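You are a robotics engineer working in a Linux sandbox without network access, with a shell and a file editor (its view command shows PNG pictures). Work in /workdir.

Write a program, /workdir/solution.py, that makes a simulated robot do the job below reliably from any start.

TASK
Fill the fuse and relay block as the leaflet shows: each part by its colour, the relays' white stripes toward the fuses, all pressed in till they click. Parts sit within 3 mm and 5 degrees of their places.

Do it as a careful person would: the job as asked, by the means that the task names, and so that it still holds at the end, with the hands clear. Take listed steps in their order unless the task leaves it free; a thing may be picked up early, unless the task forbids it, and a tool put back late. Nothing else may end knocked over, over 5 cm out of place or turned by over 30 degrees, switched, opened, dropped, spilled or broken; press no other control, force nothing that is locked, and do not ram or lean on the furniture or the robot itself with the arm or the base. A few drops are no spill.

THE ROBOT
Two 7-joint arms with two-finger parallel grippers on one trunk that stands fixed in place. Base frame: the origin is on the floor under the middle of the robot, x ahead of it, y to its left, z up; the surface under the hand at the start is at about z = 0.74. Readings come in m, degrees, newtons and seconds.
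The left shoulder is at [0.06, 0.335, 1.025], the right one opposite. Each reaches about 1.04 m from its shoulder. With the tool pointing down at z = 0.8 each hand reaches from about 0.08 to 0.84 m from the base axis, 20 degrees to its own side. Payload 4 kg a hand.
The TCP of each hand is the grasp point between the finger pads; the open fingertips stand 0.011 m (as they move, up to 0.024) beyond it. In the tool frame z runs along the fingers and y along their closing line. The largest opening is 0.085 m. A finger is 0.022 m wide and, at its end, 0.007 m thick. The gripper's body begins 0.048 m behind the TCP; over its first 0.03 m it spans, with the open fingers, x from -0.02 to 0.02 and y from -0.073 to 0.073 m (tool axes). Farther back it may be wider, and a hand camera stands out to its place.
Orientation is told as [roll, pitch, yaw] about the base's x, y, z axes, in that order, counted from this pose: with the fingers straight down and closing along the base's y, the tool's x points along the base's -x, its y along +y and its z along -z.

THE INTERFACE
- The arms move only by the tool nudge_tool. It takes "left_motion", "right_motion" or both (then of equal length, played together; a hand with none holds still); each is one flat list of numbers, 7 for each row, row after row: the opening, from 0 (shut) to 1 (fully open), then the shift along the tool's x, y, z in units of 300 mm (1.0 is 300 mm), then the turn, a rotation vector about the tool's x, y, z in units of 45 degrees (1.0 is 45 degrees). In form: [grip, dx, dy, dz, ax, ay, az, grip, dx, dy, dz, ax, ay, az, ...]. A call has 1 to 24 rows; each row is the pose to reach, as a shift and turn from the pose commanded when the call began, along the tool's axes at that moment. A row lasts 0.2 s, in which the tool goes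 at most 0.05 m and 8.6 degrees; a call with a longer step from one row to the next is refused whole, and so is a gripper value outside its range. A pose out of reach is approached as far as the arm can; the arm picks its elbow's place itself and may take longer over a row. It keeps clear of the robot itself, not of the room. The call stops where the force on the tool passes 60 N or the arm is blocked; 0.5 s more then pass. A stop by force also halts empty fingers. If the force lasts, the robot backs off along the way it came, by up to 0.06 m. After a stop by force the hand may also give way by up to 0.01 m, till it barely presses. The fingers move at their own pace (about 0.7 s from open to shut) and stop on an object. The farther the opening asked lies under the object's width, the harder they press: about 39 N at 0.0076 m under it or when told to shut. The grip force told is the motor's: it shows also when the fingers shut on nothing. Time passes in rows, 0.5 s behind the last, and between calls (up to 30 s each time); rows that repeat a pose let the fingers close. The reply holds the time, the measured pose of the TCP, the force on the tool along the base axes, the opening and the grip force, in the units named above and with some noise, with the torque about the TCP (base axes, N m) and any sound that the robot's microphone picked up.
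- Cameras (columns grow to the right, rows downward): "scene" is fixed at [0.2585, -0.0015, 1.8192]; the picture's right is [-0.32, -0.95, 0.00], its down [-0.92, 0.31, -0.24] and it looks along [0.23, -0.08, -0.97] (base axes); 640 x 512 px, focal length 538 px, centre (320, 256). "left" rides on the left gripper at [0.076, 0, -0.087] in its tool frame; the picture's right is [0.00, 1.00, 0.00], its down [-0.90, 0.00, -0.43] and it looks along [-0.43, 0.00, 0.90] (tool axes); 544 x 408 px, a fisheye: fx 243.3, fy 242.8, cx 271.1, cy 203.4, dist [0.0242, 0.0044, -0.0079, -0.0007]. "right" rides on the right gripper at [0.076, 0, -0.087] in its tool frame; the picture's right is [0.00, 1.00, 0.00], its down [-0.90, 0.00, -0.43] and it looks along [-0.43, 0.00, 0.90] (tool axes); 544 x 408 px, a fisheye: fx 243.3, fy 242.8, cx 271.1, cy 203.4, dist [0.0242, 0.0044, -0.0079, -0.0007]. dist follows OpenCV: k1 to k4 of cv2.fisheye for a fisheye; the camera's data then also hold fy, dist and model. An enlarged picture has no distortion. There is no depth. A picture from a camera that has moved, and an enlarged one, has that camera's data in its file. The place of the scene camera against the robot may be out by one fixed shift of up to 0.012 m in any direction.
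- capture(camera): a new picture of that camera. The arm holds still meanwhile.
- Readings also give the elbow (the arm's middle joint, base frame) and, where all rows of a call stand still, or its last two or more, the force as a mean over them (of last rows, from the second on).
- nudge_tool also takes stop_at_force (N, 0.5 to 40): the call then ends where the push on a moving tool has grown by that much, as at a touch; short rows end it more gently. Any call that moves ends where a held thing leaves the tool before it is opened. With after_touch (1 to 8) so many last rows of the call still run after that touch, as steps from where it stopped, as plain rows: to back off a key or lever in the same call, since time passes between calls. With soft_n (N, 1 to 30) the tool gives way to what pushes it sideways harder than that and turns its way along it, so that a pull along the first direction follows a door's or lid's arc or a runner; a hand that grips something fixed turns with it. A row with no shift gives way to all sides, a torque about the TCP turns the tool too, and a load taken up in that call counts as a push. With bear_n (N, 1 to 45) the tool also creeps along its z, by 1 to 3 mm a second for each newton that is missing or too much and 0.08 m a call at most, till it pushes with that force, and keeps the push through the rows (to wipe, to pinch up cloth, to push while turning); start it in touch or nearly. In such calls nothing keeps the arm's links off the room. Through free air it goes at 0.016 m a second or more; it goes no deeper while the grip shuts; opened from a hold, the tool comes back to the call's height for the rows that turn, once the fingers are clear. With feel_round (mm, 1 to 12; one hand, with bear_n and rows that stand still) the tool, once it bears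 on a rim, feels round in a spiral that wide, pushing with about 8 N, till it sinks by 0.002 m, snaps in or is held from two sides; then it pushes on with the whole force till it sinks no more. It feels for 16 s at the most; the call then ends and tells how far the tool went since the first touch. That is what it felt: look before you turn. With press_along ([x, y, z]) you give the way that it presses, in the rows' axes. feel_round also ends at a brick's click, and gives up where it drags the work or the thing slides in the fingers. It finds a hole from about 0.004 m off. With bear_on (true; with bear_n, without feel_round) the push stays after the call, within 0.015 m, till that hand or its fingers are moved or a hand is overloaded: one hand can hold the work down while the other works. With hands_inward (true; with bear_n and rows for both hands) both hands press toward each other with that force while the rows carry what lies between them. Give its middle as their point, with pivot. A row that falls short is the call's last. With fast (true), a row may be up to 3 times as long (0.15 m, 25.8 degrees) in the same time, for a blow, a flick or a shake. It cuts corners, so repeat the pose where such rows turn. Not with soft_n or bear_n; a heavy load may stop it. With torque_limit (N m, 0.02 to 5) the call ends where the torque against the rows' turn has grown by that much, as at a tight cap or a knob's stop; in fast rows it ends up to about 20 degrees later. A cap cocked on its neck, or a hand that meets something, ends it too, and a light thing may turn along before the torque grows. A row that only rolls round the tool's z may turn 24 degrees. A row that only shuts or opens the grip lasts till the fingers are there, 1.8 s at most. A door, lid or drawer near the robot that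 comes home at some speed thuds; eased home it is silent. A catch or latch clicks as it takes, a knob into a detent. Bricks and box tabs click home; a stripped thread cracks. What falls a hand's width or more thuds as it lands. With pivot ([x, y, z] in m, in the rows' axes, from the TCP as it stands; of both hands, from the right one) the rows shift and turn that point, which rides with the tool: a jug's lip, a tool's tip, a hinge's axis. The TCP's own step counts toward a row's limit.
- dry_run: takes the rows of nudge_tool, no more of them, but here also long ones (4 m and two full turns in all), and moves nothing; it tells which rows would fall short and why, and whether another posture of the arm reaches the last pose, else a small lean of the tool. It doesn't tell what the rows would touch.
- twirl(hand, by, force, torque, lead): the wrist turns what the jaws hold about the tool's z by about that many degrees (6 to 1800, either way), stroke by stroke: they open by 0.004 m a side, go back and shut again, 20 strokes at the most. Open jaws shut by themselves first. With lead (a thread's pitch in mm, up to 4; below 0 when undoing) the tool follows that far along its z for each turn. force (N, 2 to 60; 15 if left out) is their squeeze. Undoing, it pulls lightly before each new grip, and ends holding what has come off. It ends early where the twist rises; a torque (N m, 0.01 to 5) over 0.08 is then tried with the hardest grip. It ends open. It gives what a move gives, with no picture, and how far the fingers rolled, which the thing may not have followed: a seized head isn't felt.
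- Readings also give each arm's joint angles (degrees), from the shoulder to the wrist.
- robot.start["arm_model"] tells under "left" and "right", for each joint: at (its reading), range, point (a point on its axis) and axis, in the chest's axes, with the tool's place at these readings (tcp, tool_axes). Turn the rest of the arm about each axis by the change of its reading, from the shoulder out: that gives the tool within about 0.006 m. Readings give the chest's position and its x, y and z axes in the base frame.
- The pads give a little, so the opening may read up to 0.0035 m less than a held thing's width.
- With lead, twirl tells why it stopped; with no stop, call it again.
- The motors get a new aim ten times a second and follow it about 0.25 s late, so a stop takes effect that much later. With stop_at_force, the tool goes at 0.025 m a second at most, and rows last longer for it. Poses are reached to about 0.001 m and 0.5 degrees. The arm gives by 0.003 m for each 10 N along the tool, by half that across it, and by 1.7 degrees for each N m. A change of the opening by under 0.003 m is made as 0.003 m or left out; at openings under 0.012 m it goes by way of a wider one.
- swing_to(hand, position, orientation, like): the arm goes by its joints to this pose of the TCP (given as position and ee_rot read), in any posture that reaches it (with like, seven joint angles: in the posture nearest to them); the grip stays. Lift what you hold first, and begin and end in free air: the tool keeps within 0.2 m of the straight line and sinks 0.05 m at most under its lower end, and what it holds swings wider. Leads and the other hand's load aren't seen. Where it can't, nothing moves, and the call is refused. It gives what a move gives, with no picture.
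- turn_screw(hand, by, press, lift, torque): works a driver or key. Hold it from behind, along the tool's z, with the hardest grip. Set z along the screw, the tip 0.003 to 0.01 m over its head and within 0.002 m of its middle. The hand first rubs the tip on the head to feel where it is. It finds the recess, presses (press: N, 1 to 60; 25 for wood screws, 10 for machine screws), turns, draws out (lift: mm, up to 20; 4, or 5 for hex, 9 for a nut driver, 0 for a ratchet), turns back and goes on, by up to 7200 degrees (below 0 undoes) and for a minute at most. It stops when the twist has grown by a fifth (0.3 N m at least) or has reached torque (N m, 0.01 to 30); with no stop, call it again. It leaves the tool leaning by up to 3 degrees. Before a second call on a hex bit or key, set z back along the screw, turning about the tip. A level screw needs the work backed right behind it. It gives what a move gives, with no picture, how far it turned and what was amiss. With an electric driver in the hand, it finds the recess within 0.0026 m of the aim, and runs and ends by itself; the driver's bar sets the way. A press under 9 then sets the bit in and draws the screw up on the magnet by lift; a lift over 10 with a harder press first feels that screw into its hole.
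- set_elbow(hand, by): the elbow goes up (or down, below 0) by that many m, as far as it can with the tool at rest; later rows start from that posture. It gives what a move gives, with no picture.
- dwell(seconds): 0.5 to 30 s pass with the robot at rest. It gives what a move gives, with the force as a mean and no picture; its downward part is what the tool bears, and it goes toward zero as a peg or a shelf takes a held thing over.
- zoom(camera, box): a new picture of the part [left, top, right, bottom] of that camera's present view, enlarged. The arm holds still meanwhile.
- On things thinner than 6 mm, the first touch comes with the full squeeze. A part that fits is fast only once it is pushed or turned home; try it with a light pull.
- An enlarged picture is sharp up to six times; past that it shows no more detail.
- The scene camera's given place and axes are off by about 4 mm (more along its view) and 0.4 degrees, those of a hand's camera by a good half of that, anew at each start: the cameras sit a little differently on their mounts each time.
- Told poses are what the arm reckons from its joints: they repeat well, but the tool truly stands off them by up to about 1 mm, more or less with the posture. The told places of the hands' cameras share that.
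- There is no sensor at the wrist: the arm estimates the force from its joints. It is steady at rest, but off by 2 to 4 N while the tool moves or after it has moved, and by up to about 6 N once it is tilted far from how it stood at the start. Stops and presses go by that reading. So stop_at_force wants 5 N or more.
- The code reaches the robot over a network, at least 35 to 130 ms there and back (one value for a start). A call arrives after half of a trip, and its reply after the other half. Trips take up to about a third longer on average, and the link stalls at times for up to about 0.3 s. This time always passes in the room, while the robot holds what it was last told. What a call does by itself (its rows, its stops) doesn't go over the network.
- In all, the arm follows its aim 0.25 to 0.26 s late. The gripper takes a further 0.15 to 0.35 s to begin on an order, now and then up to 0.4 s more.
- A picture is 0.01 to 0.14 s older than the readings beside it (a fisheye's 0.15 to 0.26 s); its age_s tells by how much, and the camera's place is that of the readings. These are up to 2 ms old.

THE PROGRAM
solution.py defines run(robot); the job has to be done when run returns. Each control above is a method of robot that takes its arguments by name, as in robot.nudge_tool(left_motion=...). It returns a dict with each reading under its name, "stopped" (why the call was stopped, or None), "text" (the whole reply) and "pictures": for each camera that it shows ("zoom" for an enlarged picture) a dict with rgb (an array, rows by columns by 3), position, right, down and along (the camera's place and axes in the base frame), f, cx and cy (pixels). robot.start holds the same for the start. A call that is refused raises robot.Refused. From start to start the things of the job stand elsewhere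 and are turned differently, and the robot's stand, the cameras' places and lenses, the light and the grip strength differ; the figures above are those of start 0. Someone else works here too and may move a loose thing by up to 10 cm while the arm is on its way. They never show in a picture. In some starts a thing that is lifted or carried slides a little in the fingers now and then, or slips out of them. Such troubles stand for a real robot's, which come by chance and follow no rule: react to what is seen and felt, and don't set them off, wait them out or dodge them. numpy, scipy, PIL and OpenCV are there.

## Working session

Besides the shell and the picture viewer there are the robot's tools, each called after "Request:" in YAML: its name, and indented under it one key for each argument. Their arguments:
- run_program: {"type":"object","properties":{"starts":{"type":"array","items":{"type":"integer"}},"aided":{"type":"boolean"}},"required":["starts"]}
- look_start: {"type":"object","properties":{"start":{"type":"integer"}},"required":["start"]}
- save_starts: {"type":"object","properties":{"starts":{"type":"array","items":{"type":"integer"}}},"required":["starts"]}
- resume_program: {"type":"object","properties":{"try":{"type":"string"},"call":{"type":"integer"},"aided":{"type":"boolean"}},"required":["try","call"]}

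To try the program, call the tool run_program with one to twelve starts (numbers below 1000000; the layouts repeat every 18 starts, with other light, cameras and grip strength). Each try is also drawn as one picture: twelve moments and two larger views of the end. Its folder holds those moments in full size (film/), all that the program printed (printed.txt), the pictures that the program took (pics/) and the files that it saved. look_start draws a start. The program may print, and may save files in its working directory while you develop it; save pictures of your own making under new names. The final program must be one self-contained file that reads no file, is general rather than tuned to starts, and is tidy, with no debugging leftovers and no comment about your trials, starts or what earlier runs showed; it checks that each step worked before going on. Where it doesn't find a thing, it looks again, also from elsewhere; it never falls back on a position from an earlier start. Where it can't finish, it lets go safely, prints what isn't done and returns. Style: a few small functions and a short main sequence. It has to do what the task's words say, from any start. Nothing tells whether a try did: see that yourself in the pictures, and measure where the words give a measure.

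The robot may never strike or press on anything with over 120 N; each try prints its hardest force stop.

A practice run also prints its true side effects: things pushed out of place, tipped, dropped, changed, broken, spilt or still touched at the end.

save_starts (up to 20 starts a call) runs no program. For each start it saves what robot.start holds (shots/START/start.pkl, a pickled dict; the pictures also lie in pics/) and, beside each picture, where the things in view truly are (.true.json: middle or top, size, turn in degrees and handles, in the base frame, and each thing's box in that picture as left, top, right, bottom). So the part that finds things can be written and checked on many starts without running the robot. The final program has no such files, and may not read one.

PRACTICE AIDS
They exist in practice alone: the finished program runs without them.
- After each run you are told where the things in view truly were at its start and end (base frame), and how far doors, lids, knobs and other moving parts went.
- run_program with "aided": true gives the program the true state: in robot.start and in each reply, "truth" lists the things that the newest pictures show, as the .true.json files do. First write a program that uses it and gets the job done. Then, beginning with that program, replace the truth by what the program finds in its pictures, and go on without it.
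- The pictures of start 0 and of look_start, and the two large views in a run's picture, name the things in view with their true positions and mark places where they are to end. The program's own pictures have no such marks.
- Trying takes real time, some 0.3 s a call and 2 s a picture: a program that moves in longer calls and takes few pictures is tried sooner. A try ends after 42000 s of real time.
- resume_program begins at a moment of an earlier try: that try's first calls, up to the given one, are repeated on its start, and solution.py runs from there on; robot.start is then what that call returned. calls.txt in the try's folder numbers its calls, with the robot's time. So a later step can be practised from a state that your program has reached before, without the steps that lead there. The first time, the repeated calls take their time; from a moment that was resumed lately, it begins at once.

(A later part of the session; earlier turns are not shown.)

```bash
cd /workdir/dev; wc -l *.py; cat a_geom.py b_view.py
```

```text
  132 a_geom.py
  112 b_view.py
   40 base0.py
  152 c_arm.py
   86 d_models.py
   20 e11.py
  182 e_find.py
   12 leaf.py
   16 m1.py
   21 m2.py
   39 m3.py
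   38 m4.py
   42 m5.py
   60 measure.py
   12 mont.py
   12 t1.py
   17 t2.py
   70 x_util.py
 1063 total
import itertools

import cv2
import numpy as np
from scipy.spatial.transform import Rotation
from scipy.special import expit

X, Y, Z = np.eye(3)


# ---------------------------------------------------------------- geometry

def unit(v):
    return v / np.linalg.norm(v, axis=-1, keepdims=True)


def turn(axis, degrees):
    return Rotation.from_rotvec(np.radians(degrees) * np.asarray(axis, float)).as_matrix()


def pose(rotation=np.eye(3), place=(0, 0, 0)):
    T = np.eye(4)
    T[:3, :3], T[:3, 3] = rotation, place
    return T


def inverse(T):
    return pose(T[:3, :3].T, -T[:3, :3].T @ T[:3, 3])


def shifted(T, by):
    return pose(T[:3, :3], T[:3, 3] + by)


def apply(T, points):
    """Points moved by a pose, or by each of many."""
    return points @ np.swapaxes(T[..., :3, :3], -1, -2) + (T[:3, 3] if T.ndim == 2 else T[..., None, :3, 3])


def gap(A, B):
    """Shift (m) and turn (rotation vector, degrees) that take pose A to pose B, in the base axes."""
    return B[:3, 3] - A[:3, 3], Rotation.from_matrix(B[:3, :3] @ A[:3, :3].T).as_rotvec(degrees=True)


def line(A, B, count=400):
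    """Poses evenly spaced from A to B."""
    shift, twist = (np.outer(np.linspace(0, 1, count), change) for change in gap(A, B))
    path = np.tile(A, (count, 1, 1))
    path[:, :3, :3] = Rotation.from_rotvec(twist, degrees=True).as_matrix() @ A[:3, :3]
    path[:, :3, 3] += shift
    return path


def box(x, y, z, paint='body', cut=0.0, cuts='xy xz yz'):
    """A convex solid as (planes, paint). Sides are half sizes or ranges in mm; `cuts` names the chamfered edges."""
    spans = [(-s, s) if np.isscalar(s) else sorted(s) for s in (x, y, z)]
    faces = {(name, sign): np.append(sign * axis, sign * span[sign > 0])
             for name, axis, span in zip('xyz', np.eye(3), spans) for sign in (-1, 1)}
    planes = list(faces.values())
    for pair in cuts.split() if cut else ():
        for a, b in itertools.product((-1, 1), (-1,) if pair.endswith('-') else (-1, 1)):
            planes.append((faces[pair[0], a] + faces[pair[1], b] - [0, 0, 0, cut]) / np.sqrt(2))
    return np.array(planes) * [1, 1, 1, 0.001], paint


def placed(solid, T):
    normals = solid[0][:, :3] @ T[:3, :3].T
    return np.column_stack([normals, solid[0][:, 3] + normals @ T[:3, 3]]), solid[1]


def outside(planes, points):
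    """How far points lie outside a convex solid (a lower bound; below zero inside)."""
    return (points @ planes[:, :3].T - planes[:, 3]).max(-1)


def clip(planes, origins, directions):
    """Where lines enter and leave a convex solid."""
    rate = directions @ planes[:, :3].T
    room = planes[:, 3] - origins @ planes[:, :3].T + 1e-9
    reach = room / np.where(np.abs(rate) < 1e-9, 1e-12, rate)
    leaving = rate > -1e-9
    return np.where(leaving, -np.inf, reach).max(-1), np.where(leaving, reach, np.inf).min(-1)


def edges_of(planes):
    """The edges of a convex solid: both ends and the two faces' normals."""
    i, j = np.triu_indices(len(planes), 1)
    meet = np.abs((planes[i, :3] * planes[j, :3]).sum(1)) < 0.999
    a, b = planes[i[meet]], planes[j[meet]]
    along = unit(np.cross(a[:, :3], b[:, :3]))
    heights = np.column_stack([a[:, 3], b[:, 3], np.zeros(len(a))])
    origin = np.linalg.solve(np.stack([a[:, :3], b[:, :3], along], 1), heights[..., None])[..., 0]
    first, last = clip(planes, origin, along)
    real = last - first > 1e-5
    ends = [origin[real] + t[real, None] * along[real] for t in (first, last)]
    return ends[0], ends[1], a[real, :3], b[real, :3]


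def hidden(solids, points, eye):
    rays = eye - points
    blocked = np.zeros(len(points), bool)
    for planes, _ in solids:
        first, last = clip(planes, points, rays)
        blocked |= (np.minimum(last, 1) - np.maximum(first, 0)) * np.linalg.norm(rays, axis=1) > 5e-5
    return blocked


class Shape:
    """A union of convex solids stacked along z, with points sampled along its edges."""

    def __init__(self, solids, step=0.0015, counts=None):
        self.solids = solids
        found = [edges_of(planes) for planes, _ in solids]
        self.hulls = [np.unique(np.concatenate(edges[:2]).round(6), axis=0) for edges in found]
        self.corners = np.concatenate(self.hulls)
        self.paints = list(dict.fromkeys(paint for _, paint in solids))
        sharp = [edges for edges, (_, paint) in zip(found, solids) if paint != 'wires']
        a, b, n1, n2 = (np.concatenate(column) for column in zip(*sharp))
        self.counts = (np.linalg.norm(b - a, axis=1) / step - 0.4).astype(int).clip(0) if counts is None else counts
        edge = np.repeat(np.arange(len(a)), self.counts)
        share = np.concatenate([(np.arange(n) + 1) / (n + 1) for n in self.counts])
        self.points = a[edge] + share[:, None] * (b - a)[edge]
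        self.tangents = unit(b - a)[edge]
        self.normals = n1[edge], n2[edge]

    def seen_from(self, eye):
        """The edge points that show from a place in the shape's frame, and which of them are on an outline."""
        rays = unit(eye - self.points)
        facing = [(n * rays).sum(1) > 0.03 for n in self.normals]
        index = np.flatnonzero(facing[0] | facing[1])
        index = index[~hidden(self.solids, self.points[index], eye)]
        return index, (facing[0] != facing[1])[index]


# ---------------------------------------------------------------- pictures

class View:
    """An undistorted picture with its camera's pose (x right, y down, z along)."""

    def __init__(self, picture, mount=np.eye(4)):
        axes = np.column_stack([picture[name] for name in ('right', 'down', 'along')])
        self.pose = pose(Rotation.from_matrix(axes).as_matrix(), picture['position']) @ mount
        self.eye = self.pose[:3, 3]
        self.f, self.centre = picture['f'], np.array([picture['cx'], picture['cy']]) - 0.5
        self.rgb = picture['rgb']
        self.size = np.array(self.rgb.shape[1::-1])
        self.tone = np.log(cv2.GaussianBlur(self.rgb.astype(np.float32), (0, 0), 0.8) + 25)
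        self.blockers = []
        plain = self.tone[::4, ::4].reshape(-1, 3)
        plain = plain[np.ptp(plain, axis=1) < max(0.2, np.percentile(np.ptp(plain, axis=1), 5))]
        self.white = np.median(plain[plain[:, 1] >= np.percentile(plain[:, 1], 40)], 0)

    def project(self, points):
        local = (points - self.eye) @ self.pose[:3, :3]
        return self.centre + self.f * local[..., :2] / np.maximum(local[..., 2:], 1e-3)

    def rays(self, pixels):
        flat = (pixels - self.centre) / self.f
        return unit(np.concatenate([flat, np.ones_like(flat[..., :1])], -1) @ self.pose[:3, :3].T)

    def scale(self, points):
        """Pixels for a metre at these points."""
        return self.f / np.maximum((points - self.eye) @ self.pose[:3, 2], 1e-3)

    def shows(self, points, border=3):
        pixels = self.project(points)
        inside = ((pixels > border) & (pixels < self.size - 1 - border)).all(-1)
        inside[inside] = ~hidden(self.blockers, points[inside], self.eye)
        return inside

    def tones(self, points):
        return sample(self.tone, self.project(points)) - self.white

    def colours(self, points):
        """Red over green, blue over green and brightness at these points, as logarithms against the table's."""
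        red, green, blue = np.moveaxis(self.tones(points), -1, 0)
        return np.stack([red - green, blue - green, np.maximum(np.maximum(red, green), blue)], -1)


def sample(image, pixels):
    flat = pixels.reshape(len(pixels), -1, 2).astype(np.float32)
    values = cv2.remap(image, flat, None, cv2.INTER_LINEAR, borderMode=cv2.BORDER_REPLICATE)
    return values.reshape(pixels.shape[:-1] + image.shape[2:])


def find_edges(view, points, tangents, reach):
    """Searches across model edges for steps in colour.

    Gives the way across each edge, the step's distance along it (m) and how clear it is (0 to 1)."""
    pixels, scale = view.project(points), view.scale(points)
    along = unit(view.project(points + 1e-4 * tangents) - pixels + 1e-9)
    across = along[:, ::-1] * [-1, 1]
    half = int(2.5 * reach * np.median(scale)) + 4
    steps = np.arange(-half, half + 1)
    grid = (pixels[:, None, None] + steps[:, None, None] * across[:, None, None]
            + np.array([-3, -1.5, 0, 1.5, 3])[:, None] * along[:, None, None])
    profile = sample(view.tone, grid).mean(2)
    slope = np.linalg.norm(profile[:, 2:] - profile[:, :-2], axis=2)
    before, peak, after = slope[:, :-2], slope[:, 1:-1], slope[:, 2:]
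    place = (steps[2:-2] + 0.5 * (after - before) / np.maximum(2 * peak - before - after, 1e-6)) / scale[:, None]
    clear = np.where((peak >= before) & (peak > after), peak ** 2 / (peak ** 2 + 0.07 ** 2), 0)
    best = (clear * np.exp(-0.5 * (place / reach) ** 2)).argmax(1)[:, None]
    offset, clear = (np.take_along_axis(a, best, 1)[:, 0] for a in (place, clear))
    ways = across @ view.pose[:3, :2].T
    ways -= ((across * (pixels - view.centre)).sum(1) / view.f)[:, None] * view.pose[:3, 2]
    return ways, np.where(clear > 0, offset, 0), clear


def fit(shape, T, views, reaches, slack=(0.01,) * 3 + (20,) * 3, axes=np.eye(3)):
    """Moves a shape onto its edges in the pictures. `slack` is how far it may go along and about `axes` (m, degrees)."""
    start, count = T, len(views)
    lever = np.kron(np.eye(2), axes.T) / np.append(slack[:3], np.radians(slack[3:]))[:, None]
    for reach in reaches:
        shift, twist = gap(T, start)
        normal = np.diag(np.append(np.zeros(6), np.full(3 * count, (0.0002 if count > 1 else 1e-6) ** -2)))
        normal[:6, :6] = lever.T @ lever
        pull = np.append(normal[:6, :6] @ np.append(shift, np.radians(twist)), np.zeros(3 * count))
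        for k, view in enumerate(views):
            points, outline, ways, offset, clear = match(shape, T, view, reach)
            rows = np.zeros((len(points), len(pull)))
            rows[:, :3] = rows[:, 6 + 3 * k:9 + 3 * k] = ways
            rows[:, 3:6] = np.cross(points - T[:3, 3], ways)
            weight = clear * np.where(outline, 1, 0.5) / (1 + (offset / reach / 0.6) ** 2) / (0.0001 + reach / 2) ** 2
            normal += rows.T @ (rows * weight[:, None])
            pull += rows.T @ (weight * offset)
        step = np.linalg.solve(normal, pull)
        T = pose(Rotation.from_rotvec(step[3:6]).as_matrix() @ T[:3, :3], T[:3, 3] + step[:3])
    return T


def match(shape, T, view, reach):
    index, outline = shape.seen_from(apply(inverse(T), view.eye))
    shown = view.shows(apply(T, shape.points[index]))
    points = apply(T, shape.points[index[shown]])
    if not len(points):
        return points, np.zeros(0, bool), points, np.zeros(0), np.zeros(0)
    return points, outline[shown], *find_edges(view, points, shape.tangents[index[shown]] @ T[:3, :3].T, reach)


def agreement(shape, T, views, reach=0.0004):
    """The share of the shape's visible outline that lies on edges in the pictures."""
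    found = [match(shape, T, view, reach) for view in views]
    marks = np.concatenate([(clear * np.exp(-0.5 * (offset / reach) ** 2))[outline] for _, outline, _, offset, clear in found])
    return marks.sum() / max(len(marks), 20)
```

```bash
cd /workdir/dev; cat c_arm.py d_models.py
```

```text
# ---------------------------------------------------------------- the arms

POINTING_DOWN = np.diag([-1.0, 1.0, -1.0])
LENS = np.array([0.076, 0.0, -0.087])
WIDEST = 0.0852


def spin(axis, angles):
    return Rotation.from_rotvec(np.outer(angles, axis)).as_matrix()


class Chain:
    """The kinematics of one arm."""

    def __init__(self, model, chest):
        self.at, self.limits = np.array(model['at']), np.array(model['range'])
        self.points, self.axes = apply(chest, np.array(model['point'])), np.array(model['axis']) @ chest[:3, :3].T
        self.tool = chest @ pose(np.array(model['tool_axes']).T, model['tcp'])
        joints, upright = self.forward(np.zeros((1, 7)))
        self.shoulder = joints[0, 1]
        self.lengths = np.diff(np.append(joints[0, 1::2, 2], upright[0, 2, 3]))
        self.upright = upright[0, :3, :3]
        self.side = -np.sign(self.axes[0, 2])

    def forward(self, angles):
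        """The joints' places and the tool's pose for each row of joint angles."""
        T, joints = np.tile(np.eye(4), (len(angles), 1, 1)), []
        for point, axis, change in zip(self.points, self.axes, np.radians(angles - self.at).T):
            joints.append(T[:, :3, :3] @ point + T[:, :3, 3])
            link = np.tile(np.eye(4), (len(angles), 1, 1))
            link[:, :3, :3] = spin(unit(axis), change)
            link[:, :3, 3] = point - link[:, :3, :3] @ point
            T = T @ link
        return np.stack(joints, 1), T @ self.tool

    def postures(self, T):
        """Joint angles that reach a pose, one row for each swivel of the elbow, and how awkward each is."""
        upper, fore, hand = self.lengths
        span = T[:3, 3] - hand * T[:3, 2] - self.shoulder
        distance, line = np.linalg.norm(span), unit(span)
        foot = (upper ** 2 - fore ** 2 + distance ** 2) / (2 * distance)
        swivel = np.arange(-70, 71, 5)
        if abs(foot) >= upper:
            return np.zeros((len(swivel), 7)), np.full(len(swivel), np.inf)
        elbow = foot * line + np.sqrt(upper ** 2 - foot ** 2) * spin(line, np.radians(swivel)) @ unit(Z - line[2] * line)
        R, angles = np.tile(np.eye(3), (len(swivel), 1, 1)), []
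        for link in (elbow, span - elbow, np.tile(T[:3, 2], (len(swivel), 1))):
            x, y, z = np.einsum('nji,nj->in', R, unit(link))
            angles += [np.arctan2(y, x), np.arccos(z.clip(-1, 1))]
            R = R @ spin(Z, angles[-2]) @ spin(Y, angles[-1])
        roll = R.transpose(0, 2, 1) @ T[:3, :3] @ self.upright.T
        angles.append(np.arctan2(roll[:, 1, 0], roll[:, 0, 0]))
        angles = np.degrees(angles).T * [-self.side, 1, self.side, 1, self.side, 1, self.side]
        room = np.minimum(angles - self.limits[:, 0], self.limits[:, 1] - angles)
        room = np.column_stack([room[:, 3] * 1.5, angles[:, [3, 5]] - 12, np.delete(room, 3, 1)])
        cost = (swivel / 60) ** 2 + ((1 - room / 30).clip(0) ** 2).sum(1) * 2
        return angles, np.where(room.min(1) > 7, cost, np.inf)

    def posture(self, poses, near=None):
        """The best joint angles at the first pose from which the others are reached in a line, and their cost."""
        angles, cost = self.postures(poses[0])
        before = angles
        for T in poses[1:]:
            after, more = self.postures(T)
            cost = np.where(np.abs(after - before).max(1) < 70, np.maximum(cost, more), np.inf)
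            before = after
        best = (cost + (0 if near is None else np.abs(angles - near).sum(1) / 600)).argmin()
        return angles[best], cost[best]


class Arm:
    """One arm with its gripper and camera."""

    def __init__(self, robot, name):
        self.robot, self.name = robot, name
        start = robot.start
        self.chain = Chain(start['arm_model'][name], pose(np.array(start['chest axes']).T, start['chest position']))
        self.lens = start['pictures'][name]
        axes = np.column_stack([self.lens[k] for k in ('right', 'down', 'along')])
        self.read(start)
        self.camera = inverse(self.pose) @ pose(axes, self.lens['position'])
        self.mount = np.eye(4)
        self.opening = WIDEST

    def read(self, reply):
        def reading(what):
            return np.array(reply[f'{self.name}_{what}'])
        self.pose = pose(Rotation.from_euler('xyz', reading('ee_rot'), degrees=True).as_matrix() @ POINTING_DOWN,
                         reading('position'))
        self.angles, self.force, self.width = reading('joint angles'), reading('contact_force'), reading('grip_width')
        self.reply = reply
        return reply

    def play(self, steps, **options):
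        """Runs rows given as (shift, turn) in the base axes."""
        R = self.pose[:3, :3]
        rows = [[self.opening / WIDEST, *(shift @ R / 0.3), *(twist @ R / 45)] for shift, twist in steps]
        return self.read(self.robot.nudge_tool(**{f'{self.name}_motion': np.ravel(rows).tolist()}, **options))

    def follow(self, path, pace=0.04, **options):
        """Goes along a dense path of poses, easing out at the end; gives the reason if it was stopped."""
        turns = Rotation.from_matrix(path[1:, :3, :3] @ path[:-1, :3, :3].transpose(0, 2, 1)).magnitude()
        lengths = np.maximum(np.linalg.norm(np.diff(path[:, :3, 3], axis=0), axis=1) / pace, np.degrees(turns) / 7.5)
        run = np.append(0, np.cumsum(lengths + 1e-9))
        count = int(run[-1]) + 1
        marks = np.append(np.arange(1, count), [count - 0.3, count, count]) / count * run[-1]
        rows = path[np.searchsorted(run, marks - 1e-12).clip(0, len(path) - 1)]
        for batch in np.array_split(rows, (len(rows) + 21) // 22):
            steps = [gap(self.pose, T) for T in batch]
            stopped = self.play(steps, **options)['stopped']
            if stopped or np.linalg.norm(gap(self.pose, batch[-1])[1]) > 8:
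                return stopped or 'out of reach'

    def move(self, goal, **options):
        return self.follow(line(self.pose, goal), **options)

    def route(self, goal, angles, via=()):
        """A path through some places on which the hand turns the way that its joints allow."""
        share = np.linspace(0, 1, 600)
        path = self.chain.forward(self.angles + share[:, None] * (angles - self.angles))[1]
        miss = np.outer(1 - share, gap(path[0], self.pose)[1]) + np.outer(share, gap(path[-1], goal)[1])
        path[:, :3, :3] = Rotation.from_rotvec(miss, degrees=True).as_matrix() @ path[:, :3, :3]
        places = np.array([self.pose[:3, 3], *via, goal[:3, 3]])
        run = np.append(0, np.cumsum(np.linalg.norm(np.diff(places, axis=0), axis=1) + 1e-6))
        path[:, :3, 3] = np.column_stack([np.interp(share * run[-1], run, column) for column in places.T])
        return path

    def swing(self, goal, angles):
        tilt = Rotation.from_matrix(goal[:3, :3] @ POINTING_DOWN).as_euler('xyz', degrees=True)
        return self.read(self.robot.swing_to(hand=self.name, position=goal[:3, 3].tolist(),
                                             orientation=tilt.tolist(), like=angles.tolist()))['stopped']

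    def grip(self, opening):
        self.opening = float(np.clip(opening, 0, WIDEST))
        self.play([(np.zeros(3), np.zeros(3))] * 2)

    def rest(self, seconds=0.5):
        self.read(self.robot.dwell(seconds=seconds))

    def look(self, points):
        """An enlarged picture that frames these points."""
        local = apply(inverse(self.pose @ self.camera), points)
        radius = np.hypot(local[:, 0], local[:, 1]) + 1e-9
        angle = np.arctan2(radius, local[:, 2])
        bent = angle * np.polyval(np.append(self.lens['dist'][::-1], 1), angle ** 2)
        pixels = local[:, :2] * (self.lens['f'] * bent / radius)[:, None] + [self.lens['cx'], self.lens['cy']]
        size = self.lens['rgb'].shape[1::-1]
        low, high = np.clip(pixels.min(0), 0, np.subtract(size, 30)), np.clip(pixels.max(0), 30, size)
        reply = self.robot.zoom(camera=self.name, box=[int(v) for v in (*low, *high + 0.99)])
        return View(reply['pictures']['zoom'], self.mount)


# ---------------------------------------------------------------- the things (sizes in mm)

def around(centre, half):
    return centre - half, centre + half


TABLE, TRAY_TOP, BLOCK_TOP = 0.74, 0.758, 0.785
RELAY_PINS = [(8.4, 0, False), (-7.5, 0, True), (0, 8.4, True), (0, -8.4, True)]
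SHAPES = {
    'relay': Shape([box(14, 14, 13.5, cut=1.5),
                    box((-12.2, -7.5), 11.8, (13.5, 13.8), 'white'), box((-4.4, 12.2), 8.8, (13.5, 13.8), 'label'),
                    *[box(around(x, 3.2 if lengthwise else 0.4), around(y, 0.4 if lengthwise else 3.2), (-24.5, -13.5),
                          'brass', 1.2, 'xz-' if lengthwise else 'yz-') for x, y, lengthwise in RELAY_PINS]]),
    'blade': Shape([box(13.5, 3.75, (-11, 8), cut=0.8), box(14.6, 4.65, (7, 11), cut=0.8),
                    box(7, 3.5, (11, 11.3), 'label'),
                    *[box(around(x, 4), 0.4, (-23, -11), 'steel', 1.3, 'xz-') for x in (-8, 8)]]),
    'cartridge': Shape([box(7.55, 9.05, 14.55, cut=1.3, cuts='xz- yz-'), box(4, 6, (14.55, 14.95), 'label')]),
    'plug': Shape([box(18, 10, 13, cut=2), box(11, 6.1, (-25, -13), cut=1.3, cuts='xz- yz-'),
                   *[box(around(x, 1.8), 6, (13, 28), 'wires') for x in (-9.3, 0, 9.3)]]),
}
SOCKETS = {
    'relay': [(56, 92 - 46 * k) for k in range(5)],
    'blade': [(0, 95 - 38 * k) for k in range(6)],
    'cartridge': [(-54, 92 - 46 * k) for k in range(5)],
    'plug': [(40, -143), (-40, -143)],
}


def block_face():
    def patch(x, y, long, wide, layer, paint):
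        return box(around(x, long), around(y, wide), (0.01 * layer - 0.01, 0.01 * layer), paint)
    pads = {'relay': (15, 15), 'blade': (15.1, 6.1), 'cartridge': (13.05, 13.05), 'plug': (15.55, 15.55)}
    solids = [box(85, (-169, 120.5), (-0.1, 0))]
    solids += [patch(*place, *pads[kind], 2, 'pad') for kind in SOCKETS for place in SOCKETS[kind]]
    solids += [patch(x + dx, y + dy, *((3.8, 1.3) if lengthwise else (1.3, 3.8)), 4, 'body')
               for x, y in SOCKETS['relay'] for dx, dy, lengthwise in RELAY_PINS]
    solids += [patch(x + dx, y, 4.7, 1.3, 4, 'body') for x, y in SOCKETS['blade'] for dx in (-8, 8)]
    return Shape(solids, step=0.003)


LEAN = pose(turn(Y, 30))
SHAPES.update(block=block_face(), tray=Shape([box(85, 85, (-18, 0))], step=0.005),
              leaflet=Shape([placed(box((0, 0.1), *sides), LEAN) for sides in (
                  (210, (2, 8)), ((-210, -204), (8, 60)), ((204, 210), (8, 60)))], step=0.004))
BODIES = {
    'relay': [box(14, 14, 13.5), box((-11, 9), 9, (-24.5, -13.5))],
    'blade': [box(14.2, 4.3, 11), box(12, 0.5, (-23, -11))],
    'cartridge': [box(7.55, 9.05, 14.55)],
    'plug': [box(18, 10, 13), box(11, 6.1, (-25, -13)), box(11, 6, (13, 28))],
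    'block': [box(85, (-169, 121), (-45, 0)), box(88, (-160, 112), (-45, -4)),
              *[box(around(x, 10), (-186, 138), (-45, -40)) for x in (-50, 50)],
              *[box(around(x, 5.5), (-183, 135), (-45, -35)) for x in (-50, 50)]],
    'tray': [box(85, 85, (-18, 0))],
    'leaflet': [placed(box((-4, 8), 215, (0, 302)), LEAN), box((0, 195), 215, (0, 4))],
}
OPEN_PADS = Shape([solid for side in (-1, 1) for solid in (
    box(11, (43.1 * side, 44.47 * side), (-26.05, 11.33)),
    box((10.7, 11), (44.47 * side, 49.77 * side), (-26.05, 11.33)))])


def tip_reach(width):
    """How far the fingertips stand beyond the TCP at an opening (m)."""
    return 0.024 - 0.057 + np.sqrt(0.057 ** 2 - (width / 2 - 0.0063) ** 2)


def finger_solids(width):
    half, tip = 500 * width, 1000 * tip_reach(width)
    return [box(x, (side * (half + y[0]), side * (half + y[1])), (tip + z[0], tip + z[1]))
            for x, y, z in [(11, (0, 7.5), (-37.5, 0)), (7.5, (7.5, 14.5), (-38, -4)), (14, (0, 32), (-60, -37))]
            for side in (-1, 1)]


def calibrate(arm):
    """Finds how the camera truly sits, from where the open fingers show in it."""
    arm.grip(WIDEST)
    arm.rest()
    arm.mount = np.eye(4)
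    corners = OPEN_PADS.corners
    views = [arm.look(apply(arm.pose, np.vstack([corners[corners[:, 1] * side > 0] + d for d in (0.005, -0.005)])))
             for side in (-1, 1)]
    camera = views[0].pose
    seen = fit(OPEN_PADS, arm.pose, views, [0.002] * 3 + [0.001] * 3 + [0.0004] * 4, (0.003,) * 3 + (0.1,) * 3)
    arm.mount = inverse(camera) @ arm.pose @ inverse(seen) @ camera
    return agreement(OPEN_PADS, seen, views)
```

```bash
cd /workdir/dev; cat e_find.py measure.py t1.py e11.py mont.py
```

```text
# ---------------------------------------------------------------- finding things

FLAT = (0.01, 0.01, 1e-5, 0.001, 0.001, 5)
PLAIN = (-0.07, 0.07), (-0.09, 0.1)
PAINTS = {  # ranges of the three values of View.colours
    'red': [((0.42, 2), (-0.28, 0.1), (-2, 2))],
    'pink': [((0.17, 0.55), (0.06, 0.35), (-2, 2))],
    'blue': [((-0.7, -0.1), (0.17, 0.8), (-2, 2))],
    'green': [((-1.2, -0.24), (-0.8, -0.14), (-2, 2))],
    'yellow': [((0.0, 0.24), (-2, -0.48), (-0.45, 2))],
    'orange': [((0.28, 0.7), (-1.5, -0.32), (-0.5, 2))],
    'brown': [((0.17, 0.4), (-0.34, -0.07), (-2, 0.05))],
    'tan': [((0.06, 0.2), (-0.4, -0.12), (-0.55, 2))],
    'brass': [((0.04, 0.3), (-0.9, -0.22), (-2, -0.05))],
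    'black': [(*PLAIN, (-3, -0.45))],
    'grey': [(*PLAIN, (-0.65, -0.03))],
    'pad': [(*PLAIN, (-0.42, -0.03))],
    'white': [(*PLAIN, (0.03, 2))],
    'table': [(*PLAIN, (-0.5, 2))],
    'label': [(*PLAIN, (-3, 2))],
    'steel': [(*PLAIN, (-3, 2))],
}
PAINTS['wires'] = PAINTS['red'] + PAINTS['yellow'] + PAINTS['brass'] + PAINTS['black']


def likeness(colours, paint):
    """How well colours pass for a paint, from 0 to 1."""
    low, high = np.moveaxis(np.array(PAINTS[paint], np.float32), -1, 0)
    excess = np.maximum(low - colours[..., None, :], colours[..., None, :] - high) / np.float32([0.015, 0.015, 0.04])
    return expit(-excess.max(-1).min(-1))


def edge_field(image, faint):
    """Edges as vectors of twice their angle, so that either side may be the brighter."""
    dx, dy = (cv2.Sobel(image, cv2.CV_32F, *order, scale=1 / 4).reshape(*image.shape[:2], -1) for order in ((1, 0), (0, 1)))
    xx, yy, xy = (np.einsum('ijk,ijk->ij', a, b) for a, b in ((dx, dx), (dy, dy), (dx, dy)))
    return np.dstack([xx - yy, 2 * xy]) / (xx + yy + faint ** 2)[..., None]


def level_grid(centre, count, pixel):
    steps = (np.arange(count) - (count - 1) / 2) * pixel
    return centre + np.dstack([*np.meshgrid(steps, steps), np.zeros((count, count))])


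def stencils(shape, poses, eye, centre, count, pixel):
    """Draws a shape's paints and edges in many poses, as seen from `eye` and laid flat on a level grid."""
    canvas = np.zeros((len(poses), 2 * count, 2 * count, 4), np.uint8)
    heights = ((eye - poses[:, :3, 3]) * poses[:, :3, 2]).sum(1)
    outlines, depths = [], []
    for hull in shape.hulls:
        rays = apply(poses, hull) - eye
        flat = eye[:2] - centre[:2] + rays[..., :2] * (centre[2] - eye[2]) / rays[..., 2:]
        outlines.append((16 * (2 * flat / pixel + count - 0.5)).round().astype(np.int32))
        depths.append(np.maximum(hull[:, 2].min() - heights, heights - hull[:, 2].max()))
    inks = [tuple(255 * (paint == other) for other in shape.paints) for _, paint in shape.solids]
    for k, order in enumerate(np.argsort(depths, 0)[::-1].T):
        for solid in order:
            cv2.fillConvexPoly(canvas[k], cv2.convexHull(outlines[solid][k]), inks[solid], shift=4)
    sheet = cv2.resize(canvas.reshape(-1, 2 * count, 4), None, fx=0.5, fy=0.5, interpolation=cv2.INTER_AREA)
    sheet = sheet[..., :len(shape.paints)] / np.float32(255)
    return np.dstack([sheet, edge_field(sheet, 0.5)]).reshape(len(poses), -1)


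def votes(thing, poses, views, centre, pixel, span=0, known=()):
    """Scores (mm²) of a thing in many poses, each shifted over the level by up to `span` grid steps."""
    shape, total = SHAPES[thing.kind], 0
    for view in views:
        rays = apply(poses, shape.corners) - view.eye
        flat = view.eye[:2] - centre[:2] + rays[..., :2] * (centre[2] - view.eye[2]) / rays[..., 2:]
        count = 2 * int(np.abs(flat).max() / pixel + 3)
        grid = level_grid(centre, count + 2 * span, pixel)
        colours, counts = view.colours(grid), unexplained(view, grid, known)
        gains = [likeness(colours, thing.colour if paint == 'body' else paint) for paint in shape.paints]
        gains = [gain - max(0.4, (gain * counts).sum() / (counts.sum() + 1)) for gain in gains]
        edges = edge_field(view.tones(grid), 0.1) * max(0.6, 0.0015 / pixel)
        maps = (np.dstack([*gains, edges]) * counts[..., None]).astype(np.float32)
        windows = np.lib.stride_tricks.sliding_window_view(maps, (count, count, maps.shape[2]))
        total += stencils(shape, poses, view.eye, centre, count, pixel) @ windows.reshape((2 * span + 1) ** 2, -1).T
    return total * (1000 * pixel) ** 2 / len(views)


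def unexplained(view, points, known):
    """Which points show in a view and neither before nor behind a known thing."""
    free = view.shows(points)
    behind = view.eye + 1.5 * (points[free] - view.eye)
    free[free] = ~hidden([solid for thing in known for solid in thing.solids(0.001)], behind, view.eye)
    return free


class Thing:
    def __init__(self, kind, colour, T=None):
        self.kind, self.colour, self.pose = kind, colour, T

    def __str__(self):
        return f'{self.colour} {self.kind}'

    def solids(self, grown=0.0):
        return [placed((planes + [0, 0, 0, grown], paint), self.pose) for planes, paint in BODIES[self.kind]]


def rests(kind, levels, tilts=(0, 90, 180), step=10):
    """The ways in which a part may lie on these levels, about the origin."""
    corners, poses = SHAPES[kind].corners, []
    full = 360 if kind == 'relay' else 180
    for tilt, level in itertools.product(tilts, levels):
        for roll in range(0, full, 90) if tilt % 180 else (0,):
            R = turn(Y, tilt) @ turn(Z, roll)
            heights = {level - (corners @ R[2]).min()}
            if tilt == 0 and level > TABLE:
                heights.add(level + BODIES[kind][0][0][4, 3])
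            poses += [pose(turn(Z, yaw) @ R, height * Z)
                      for height in heights for yaw in range(0, 360 if tilt % 180 else full, step)]
    return np.array(poses)


def guesses(thing, poses, views, seed, pixel, span, known=(), most=6):
    """The best few unlike poses of a thing near a place, with their scores."""
    poses = pose(place=seed * [1, 1, 0]) @ poses
    scores = votes(thing, poses, views, seed, pixel, span, known)
    shifts = level_grid(np.zeros(3), 2 * span + 1, pixel).reshape(-1, 3)[scores.argmax(1)]
    best = []
    for k in np.argsort(-scores.max(1)):
        T = shifted(poses[k], shifts[k])
        if all(np.trace(T[:3, :3].T @ other[:3, :3]) < 2.8 or abs(T[2, 3] - other[2, 3]) > 0.003 for _, other in best):
            best.append((scores[k].max(), T))
        if len(best) == most:
            break
    return best


def views_of(views, place, most=4):
    """The best views of a place, no two from the same spot."""
    def margin(view):
        pixel = view.project(place)
        return min(pixel.min(), (view.size - pixel).min()) / view.scale(place)
    chosen = []
    for view in sorted(views, key=lambda view: np.linalg.norm(view.eye - place) - 3 * min(margin(view), 0.04)):
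        if margin(view) > 0.005 and all(np.linalg.norm(view.eye - other.eye) > 0.02 for other in chosen):
            chosen.append(view)
    return chosen[:most]


def mosaic(views, grid, share, known=()):
    """The mean over all views of some share of their colours, on a grid of points."""
    total, count = np.zeros(grid.shape[:2]), np.zeros(grid.shape[:2])
    for view in views:
        free = unexplained(view, grid, known)
        if free.any():
            total[free] += share(view.colours(grid[free][None])[0])
            count += free
    return total / np.maximum(count, 1)


def bench(height, pixel):
    x, y = np.meshgrid(np.arange(0.25, 1.0, pixel), np.arange(-0.64, 0.64, pixel))
    return np.dstack([x, y, np.full(x.shape, height)])


def blobs(share, pixels):
    """Stands out where a share is high over a patch of about that radius."""
    return cv2.GaussianBlur(share, (0, 0), pixels) - cv2.GaussianBlur(share, (0, 0), 2.5 * pixels)


def find_fixture(thing, height, yaws, views, known):
    """Finds the block, a tray or the leaflet; gives how well it was seen."""
    if thing.kind == 'leaflet':
        seed = apply(known[0].pose, np.array([0.19, -0.025, height - BLOCK_TOP]))
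    else:
        grid = bench(height, 0.008)
        share = mosaic(views, grid, lambda colours: likeness(colours, thing.colour), known)
        seed = grid.reshape(-1, 3)[blobs(share, 7).argmax()]
    views = [view for view in views if view.shows(level_grid(seed, 7, 0.04)).sum() > 5]
    poses = np.array([pose(turn(Z, yaw), height * Z) for yaw in yaws])
    finer = []
    for _, T in guesses(thing, poses, views, seed, 0.005, 20, known, most=2):
        poses = np.array([pose(turn(Z, yaw) @ T[:3, :3], height * Z) for yaw in np.arange(-4, 4.1, 0.5)])
        finer += guesses(thing, poses, views, T[:3, 3], 0.002, 8, known, most=1)
    T = max(finer, key=lambda guess: guess[0])[1]
    thing.pose = fit(SHAPES[thing.kind], T, views, [0.003, 0.002, 0.002, 0.001, 0.001], FLAT)
    return agreement(SHAPES[thing.kind], thing.pose, views, 0.0015)
"""dev: bundle fit of dims / poses / camera mount"""
import pickle
exec(open('/workdir/dev/a_geom.py').read()); exec(open('/workdir/dev/b_view.py').read())
from mont import mont
def T6(v): return pose(Rotation.from_rotvec(v[3:]).as_matrix(), v[:3])
def draw(view, shape, T, col=(255,255,0), im=None, gain=1.3):
    im=np.clip(view.rgb*gain,0,255).astype('uint8') if im is None else im
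    i,o=shape.seen_from(apply(inverse(T),view.eye))
    P=apply(T,shape.points[i]); ok=view.shows(P)
    for (u,v),s in zip(view.project(P)[ok],o[ok]): cv2.circle(im,(int(round(u*8)),int(round(v*8))),8,col if s else (0,255,255),-1,cv2.LINE_AA,3)
    return im
def bundle2(x, x0, sig, build, obs, reaches, verbose=True):
    """x0: dict name->value, sig: prior sigma; obs: list of (picture, shapekey, fn(x)->(mount, T)); build(key,x)->solids"""
    names=list(x0); x=dict(x)
    for reach in reaches:
        keys={o[1] for o in obs}
        shapes={k:Shape(build(k,x)) for k in keys}
        alt={}
        for n in names:
            for k in keys:
                if n.startswith(k+'.') and sig[n]>2e-3:
                    alt[n,k]=Shape(build(k,{**x,n:x[n]+1e-3*sig[n]}),counts=shapes[k].counts)
        H=np.diag([1/sig[n]**2 for n in names]); g=np.array([(x0[n]-x[n])/sig[n]**2 for n in names]); res=[]
        for pic,k,fn in obs:
            M,T=fn(x); v=View(pic,M); sh=shapes[k]
            i,o=sh.seen_from(apply(inverse(T),v.eye)); P=apply(T,sh.points[i]); ok=v.shows(P); i,o,P=i[ok],o[ok],P[ok]
            if len(i)<5: continue
            ways,off,cl=find_edges(v,P,sh.tangents[i]@T[:3,:3].T,reach)
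            w=cl*np.where(o,1,.6)/(1+(off/(0.6*reach))**2)/(0.0002)**2
            J=np.zeros((len(i),len(names))); told=v.pose@inverse(M)
            for c,n in enumerate(names):
                M2,T2=fn({**x,n:x[n]+1e-3*sig[n]})
                if (n,k) not in alt and (M2==M).all() and (T2==T).all(): continue
                P2=apply(v.pose@inverse(told@M2)@T2,alt.get((n,k),sh).points[i])
                J[:,c]=((P2-P)*ways).sum(1)/(1e-3*sig[n])
            H+=J.T@(J*w[:,None]); g+=J.T@(w*off); res.append(np.median(np.abs(off[cl>.3]))*1e3)
        d=np.linalg.solve(H,g)
        for n,e in zip(names,d): x[n]+=e
    if verbose: print(np.round(res,2))
    return x, dict(zip(names,np.sqrt(np.diag(np.linalg.inv(H)))))
exec(open('/workdir/dev/c_arm.py').read()); exec(open('/workdir/dev/d_models.py').read()); exec(open('/workdir/dev/e_find.py').read())
def V(p):
    P=p['pose']; return View(dict(rgb=p['rgb'],right=P[:3,0],down=P[:3,1],along=P[:3,2],position=P[:3,3],f=p['f'],cx=p['centre'][0]+.5,cy=p['centre'][1]+.5))
def load(run):
    import glob; return pickle.load(open(glob.glob(f'/workdir/runs/{run:03d}_*')[0]+'/shots.pkl','rb'))
def survey_of(k):
    import glob
    d=pickle.load(open(glob.glob(f'/workdir/runs/01[34]_start{18+k}/survey.pkl')[0],'rb'))
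    vs=[V(p) for p in d['views']]
    for v,p in zip(vs,d['views']): v.blockers=[placed(s,p['tool']) for s in finger_solids(WIDEST)]
    return vs,d['start']
def truth_of(k):
    import re
    out=[];on=False
    for l in open('/workdir/truth.txt'):
        if l.startswith('---'): on=int(l.split()[1])==k; continue
        if on:
            m=re.match(r'\s*(\w+) (\w+) (\w+)\s+(\[.*?\]) (\S+) (\S+) (\[.*?\])',l)
            out.append(dict(colour=m[1],kind='relay' if m[3]=='relay' else m[2],centre=np.array(eval(m[4])),yaw=float(m[5]),tilt=float(m[6]),z=eval(m[7])))
    return out
exec(open('measure.py').read())
import time
out={}; ims=[]
for k in range(18):
    vs,_=survey_of(k); things=[]; print(k,end=' '); t0=time.time()
    for kind,colour,height,yaws in (('block','black',BLOCK_TOP,range(0,360,5)),('tray','tan',TRAY_TOP,range(0,90,5)),('tray','tan',TRAY_TOP,range(0,90,5)),('leaflet','white',TABLE,range(-20,21))):
        t=Thing(kind,colour); a=find_fixture(t,height,yaws,vs,things); things.append(t)
        print(kind[0],t.pose[:2,3].round(4),round(np.degrees(np.arctan2(t.pose[1,0],t.pose[0,0])),1),round(a,2),end=' | ')
    print(round(time.time()-t0,1))
    out[k]=[(t.kind,t.colour,t.pose) for t in things]
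    for i in (8,20): ims.append(draw(vs[i],Shape([placed(box((0,1),210,(0,297)),LEAN)],step=.004),things[-1].pose,col=(255,0,0),gain=1))
pickle.dump(out,open('fixed.pkl','wb')); mont(ims,cols=9,size=215)
def go(A,G):
    q,c=A.chain.posture([G],A.angles); r=A.follow(A.route(G,q))
    if r or np.linalg.norm(gap(A.pose,G)[0])>.003: print(r,gap(A.pose,G),A.angles,q.round(),round(c,2),A.reply['time'])
def run(robot):
    robot=Spy(robot)
    arms=Arm(robot,'left'),Arm(robot,'right')
    for A in arms:
        s=A.chain.side
        go(A,tool(-90*s,0,[.45,s*.5,1.0]))
    out=[];tr=[]
    for A in arms:
        s=A.chain.side
        c=calibrate(A)
        for xs,y in ((.68,.42),(.52,.28),(.65,.14),(.52,0)):
            G=tool(-90*s,0,[xs,s*y,1.0]); go(A,G); A.rest()
            for x in (.40,.60,.80):
                v=A.look(ball([x,s*(y+.05),.75],.13))
                out.append(dict(pic(v),tool=A.pose,arm=A.name))
        A.move(tool(-90*s,0,[.45,s*.5,1.0]))
    pickle.dump(dict(views=out,start={k:v for k,v in robot.start.items() if k!='pictures'}),open('survey.pkl','wb'))
import cv2,numpy as np
def mont(ims,name='/workdir/pics/z0.png',cols=4,size=None,gain=1.0,labels=None):
    out=[]
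    for i,im in enumerate(ims):
        im=np.clip(im[:,:,::-1]*gain,0,255).astype('uint8') if im.ndim==3 else cv2.cvtColor(np.clip(im*gain,0,255).astype('uint8'),cv2.COLOR_GRAY2BGR)
        if size: im=cv2.resize(im,(size,int(size*im.shape[0]/im.shape[1])),interpolation=cv2.INTER_AREA)
        im=np.ascontiguousarray(im)
        cv2.putText(im,str(labels[i] if labels else i),(3,16),0,.5,(0,255,255),1); out.append(im)
    h=max(x.shape[0] for x in out); w=max(x.shape[1] for x in out)
    out=[cv2.copyMakeBorder(x,0,h-x.shape[0],0,w-x.shape[1],0) for x in out]
    while len(out)%cols: out.append(out[0]*0)
    cv2.imwrite(name,np.vstack([np.hstack(out[i:i+cols]) for i in range(0,len(out),cols)]))
```

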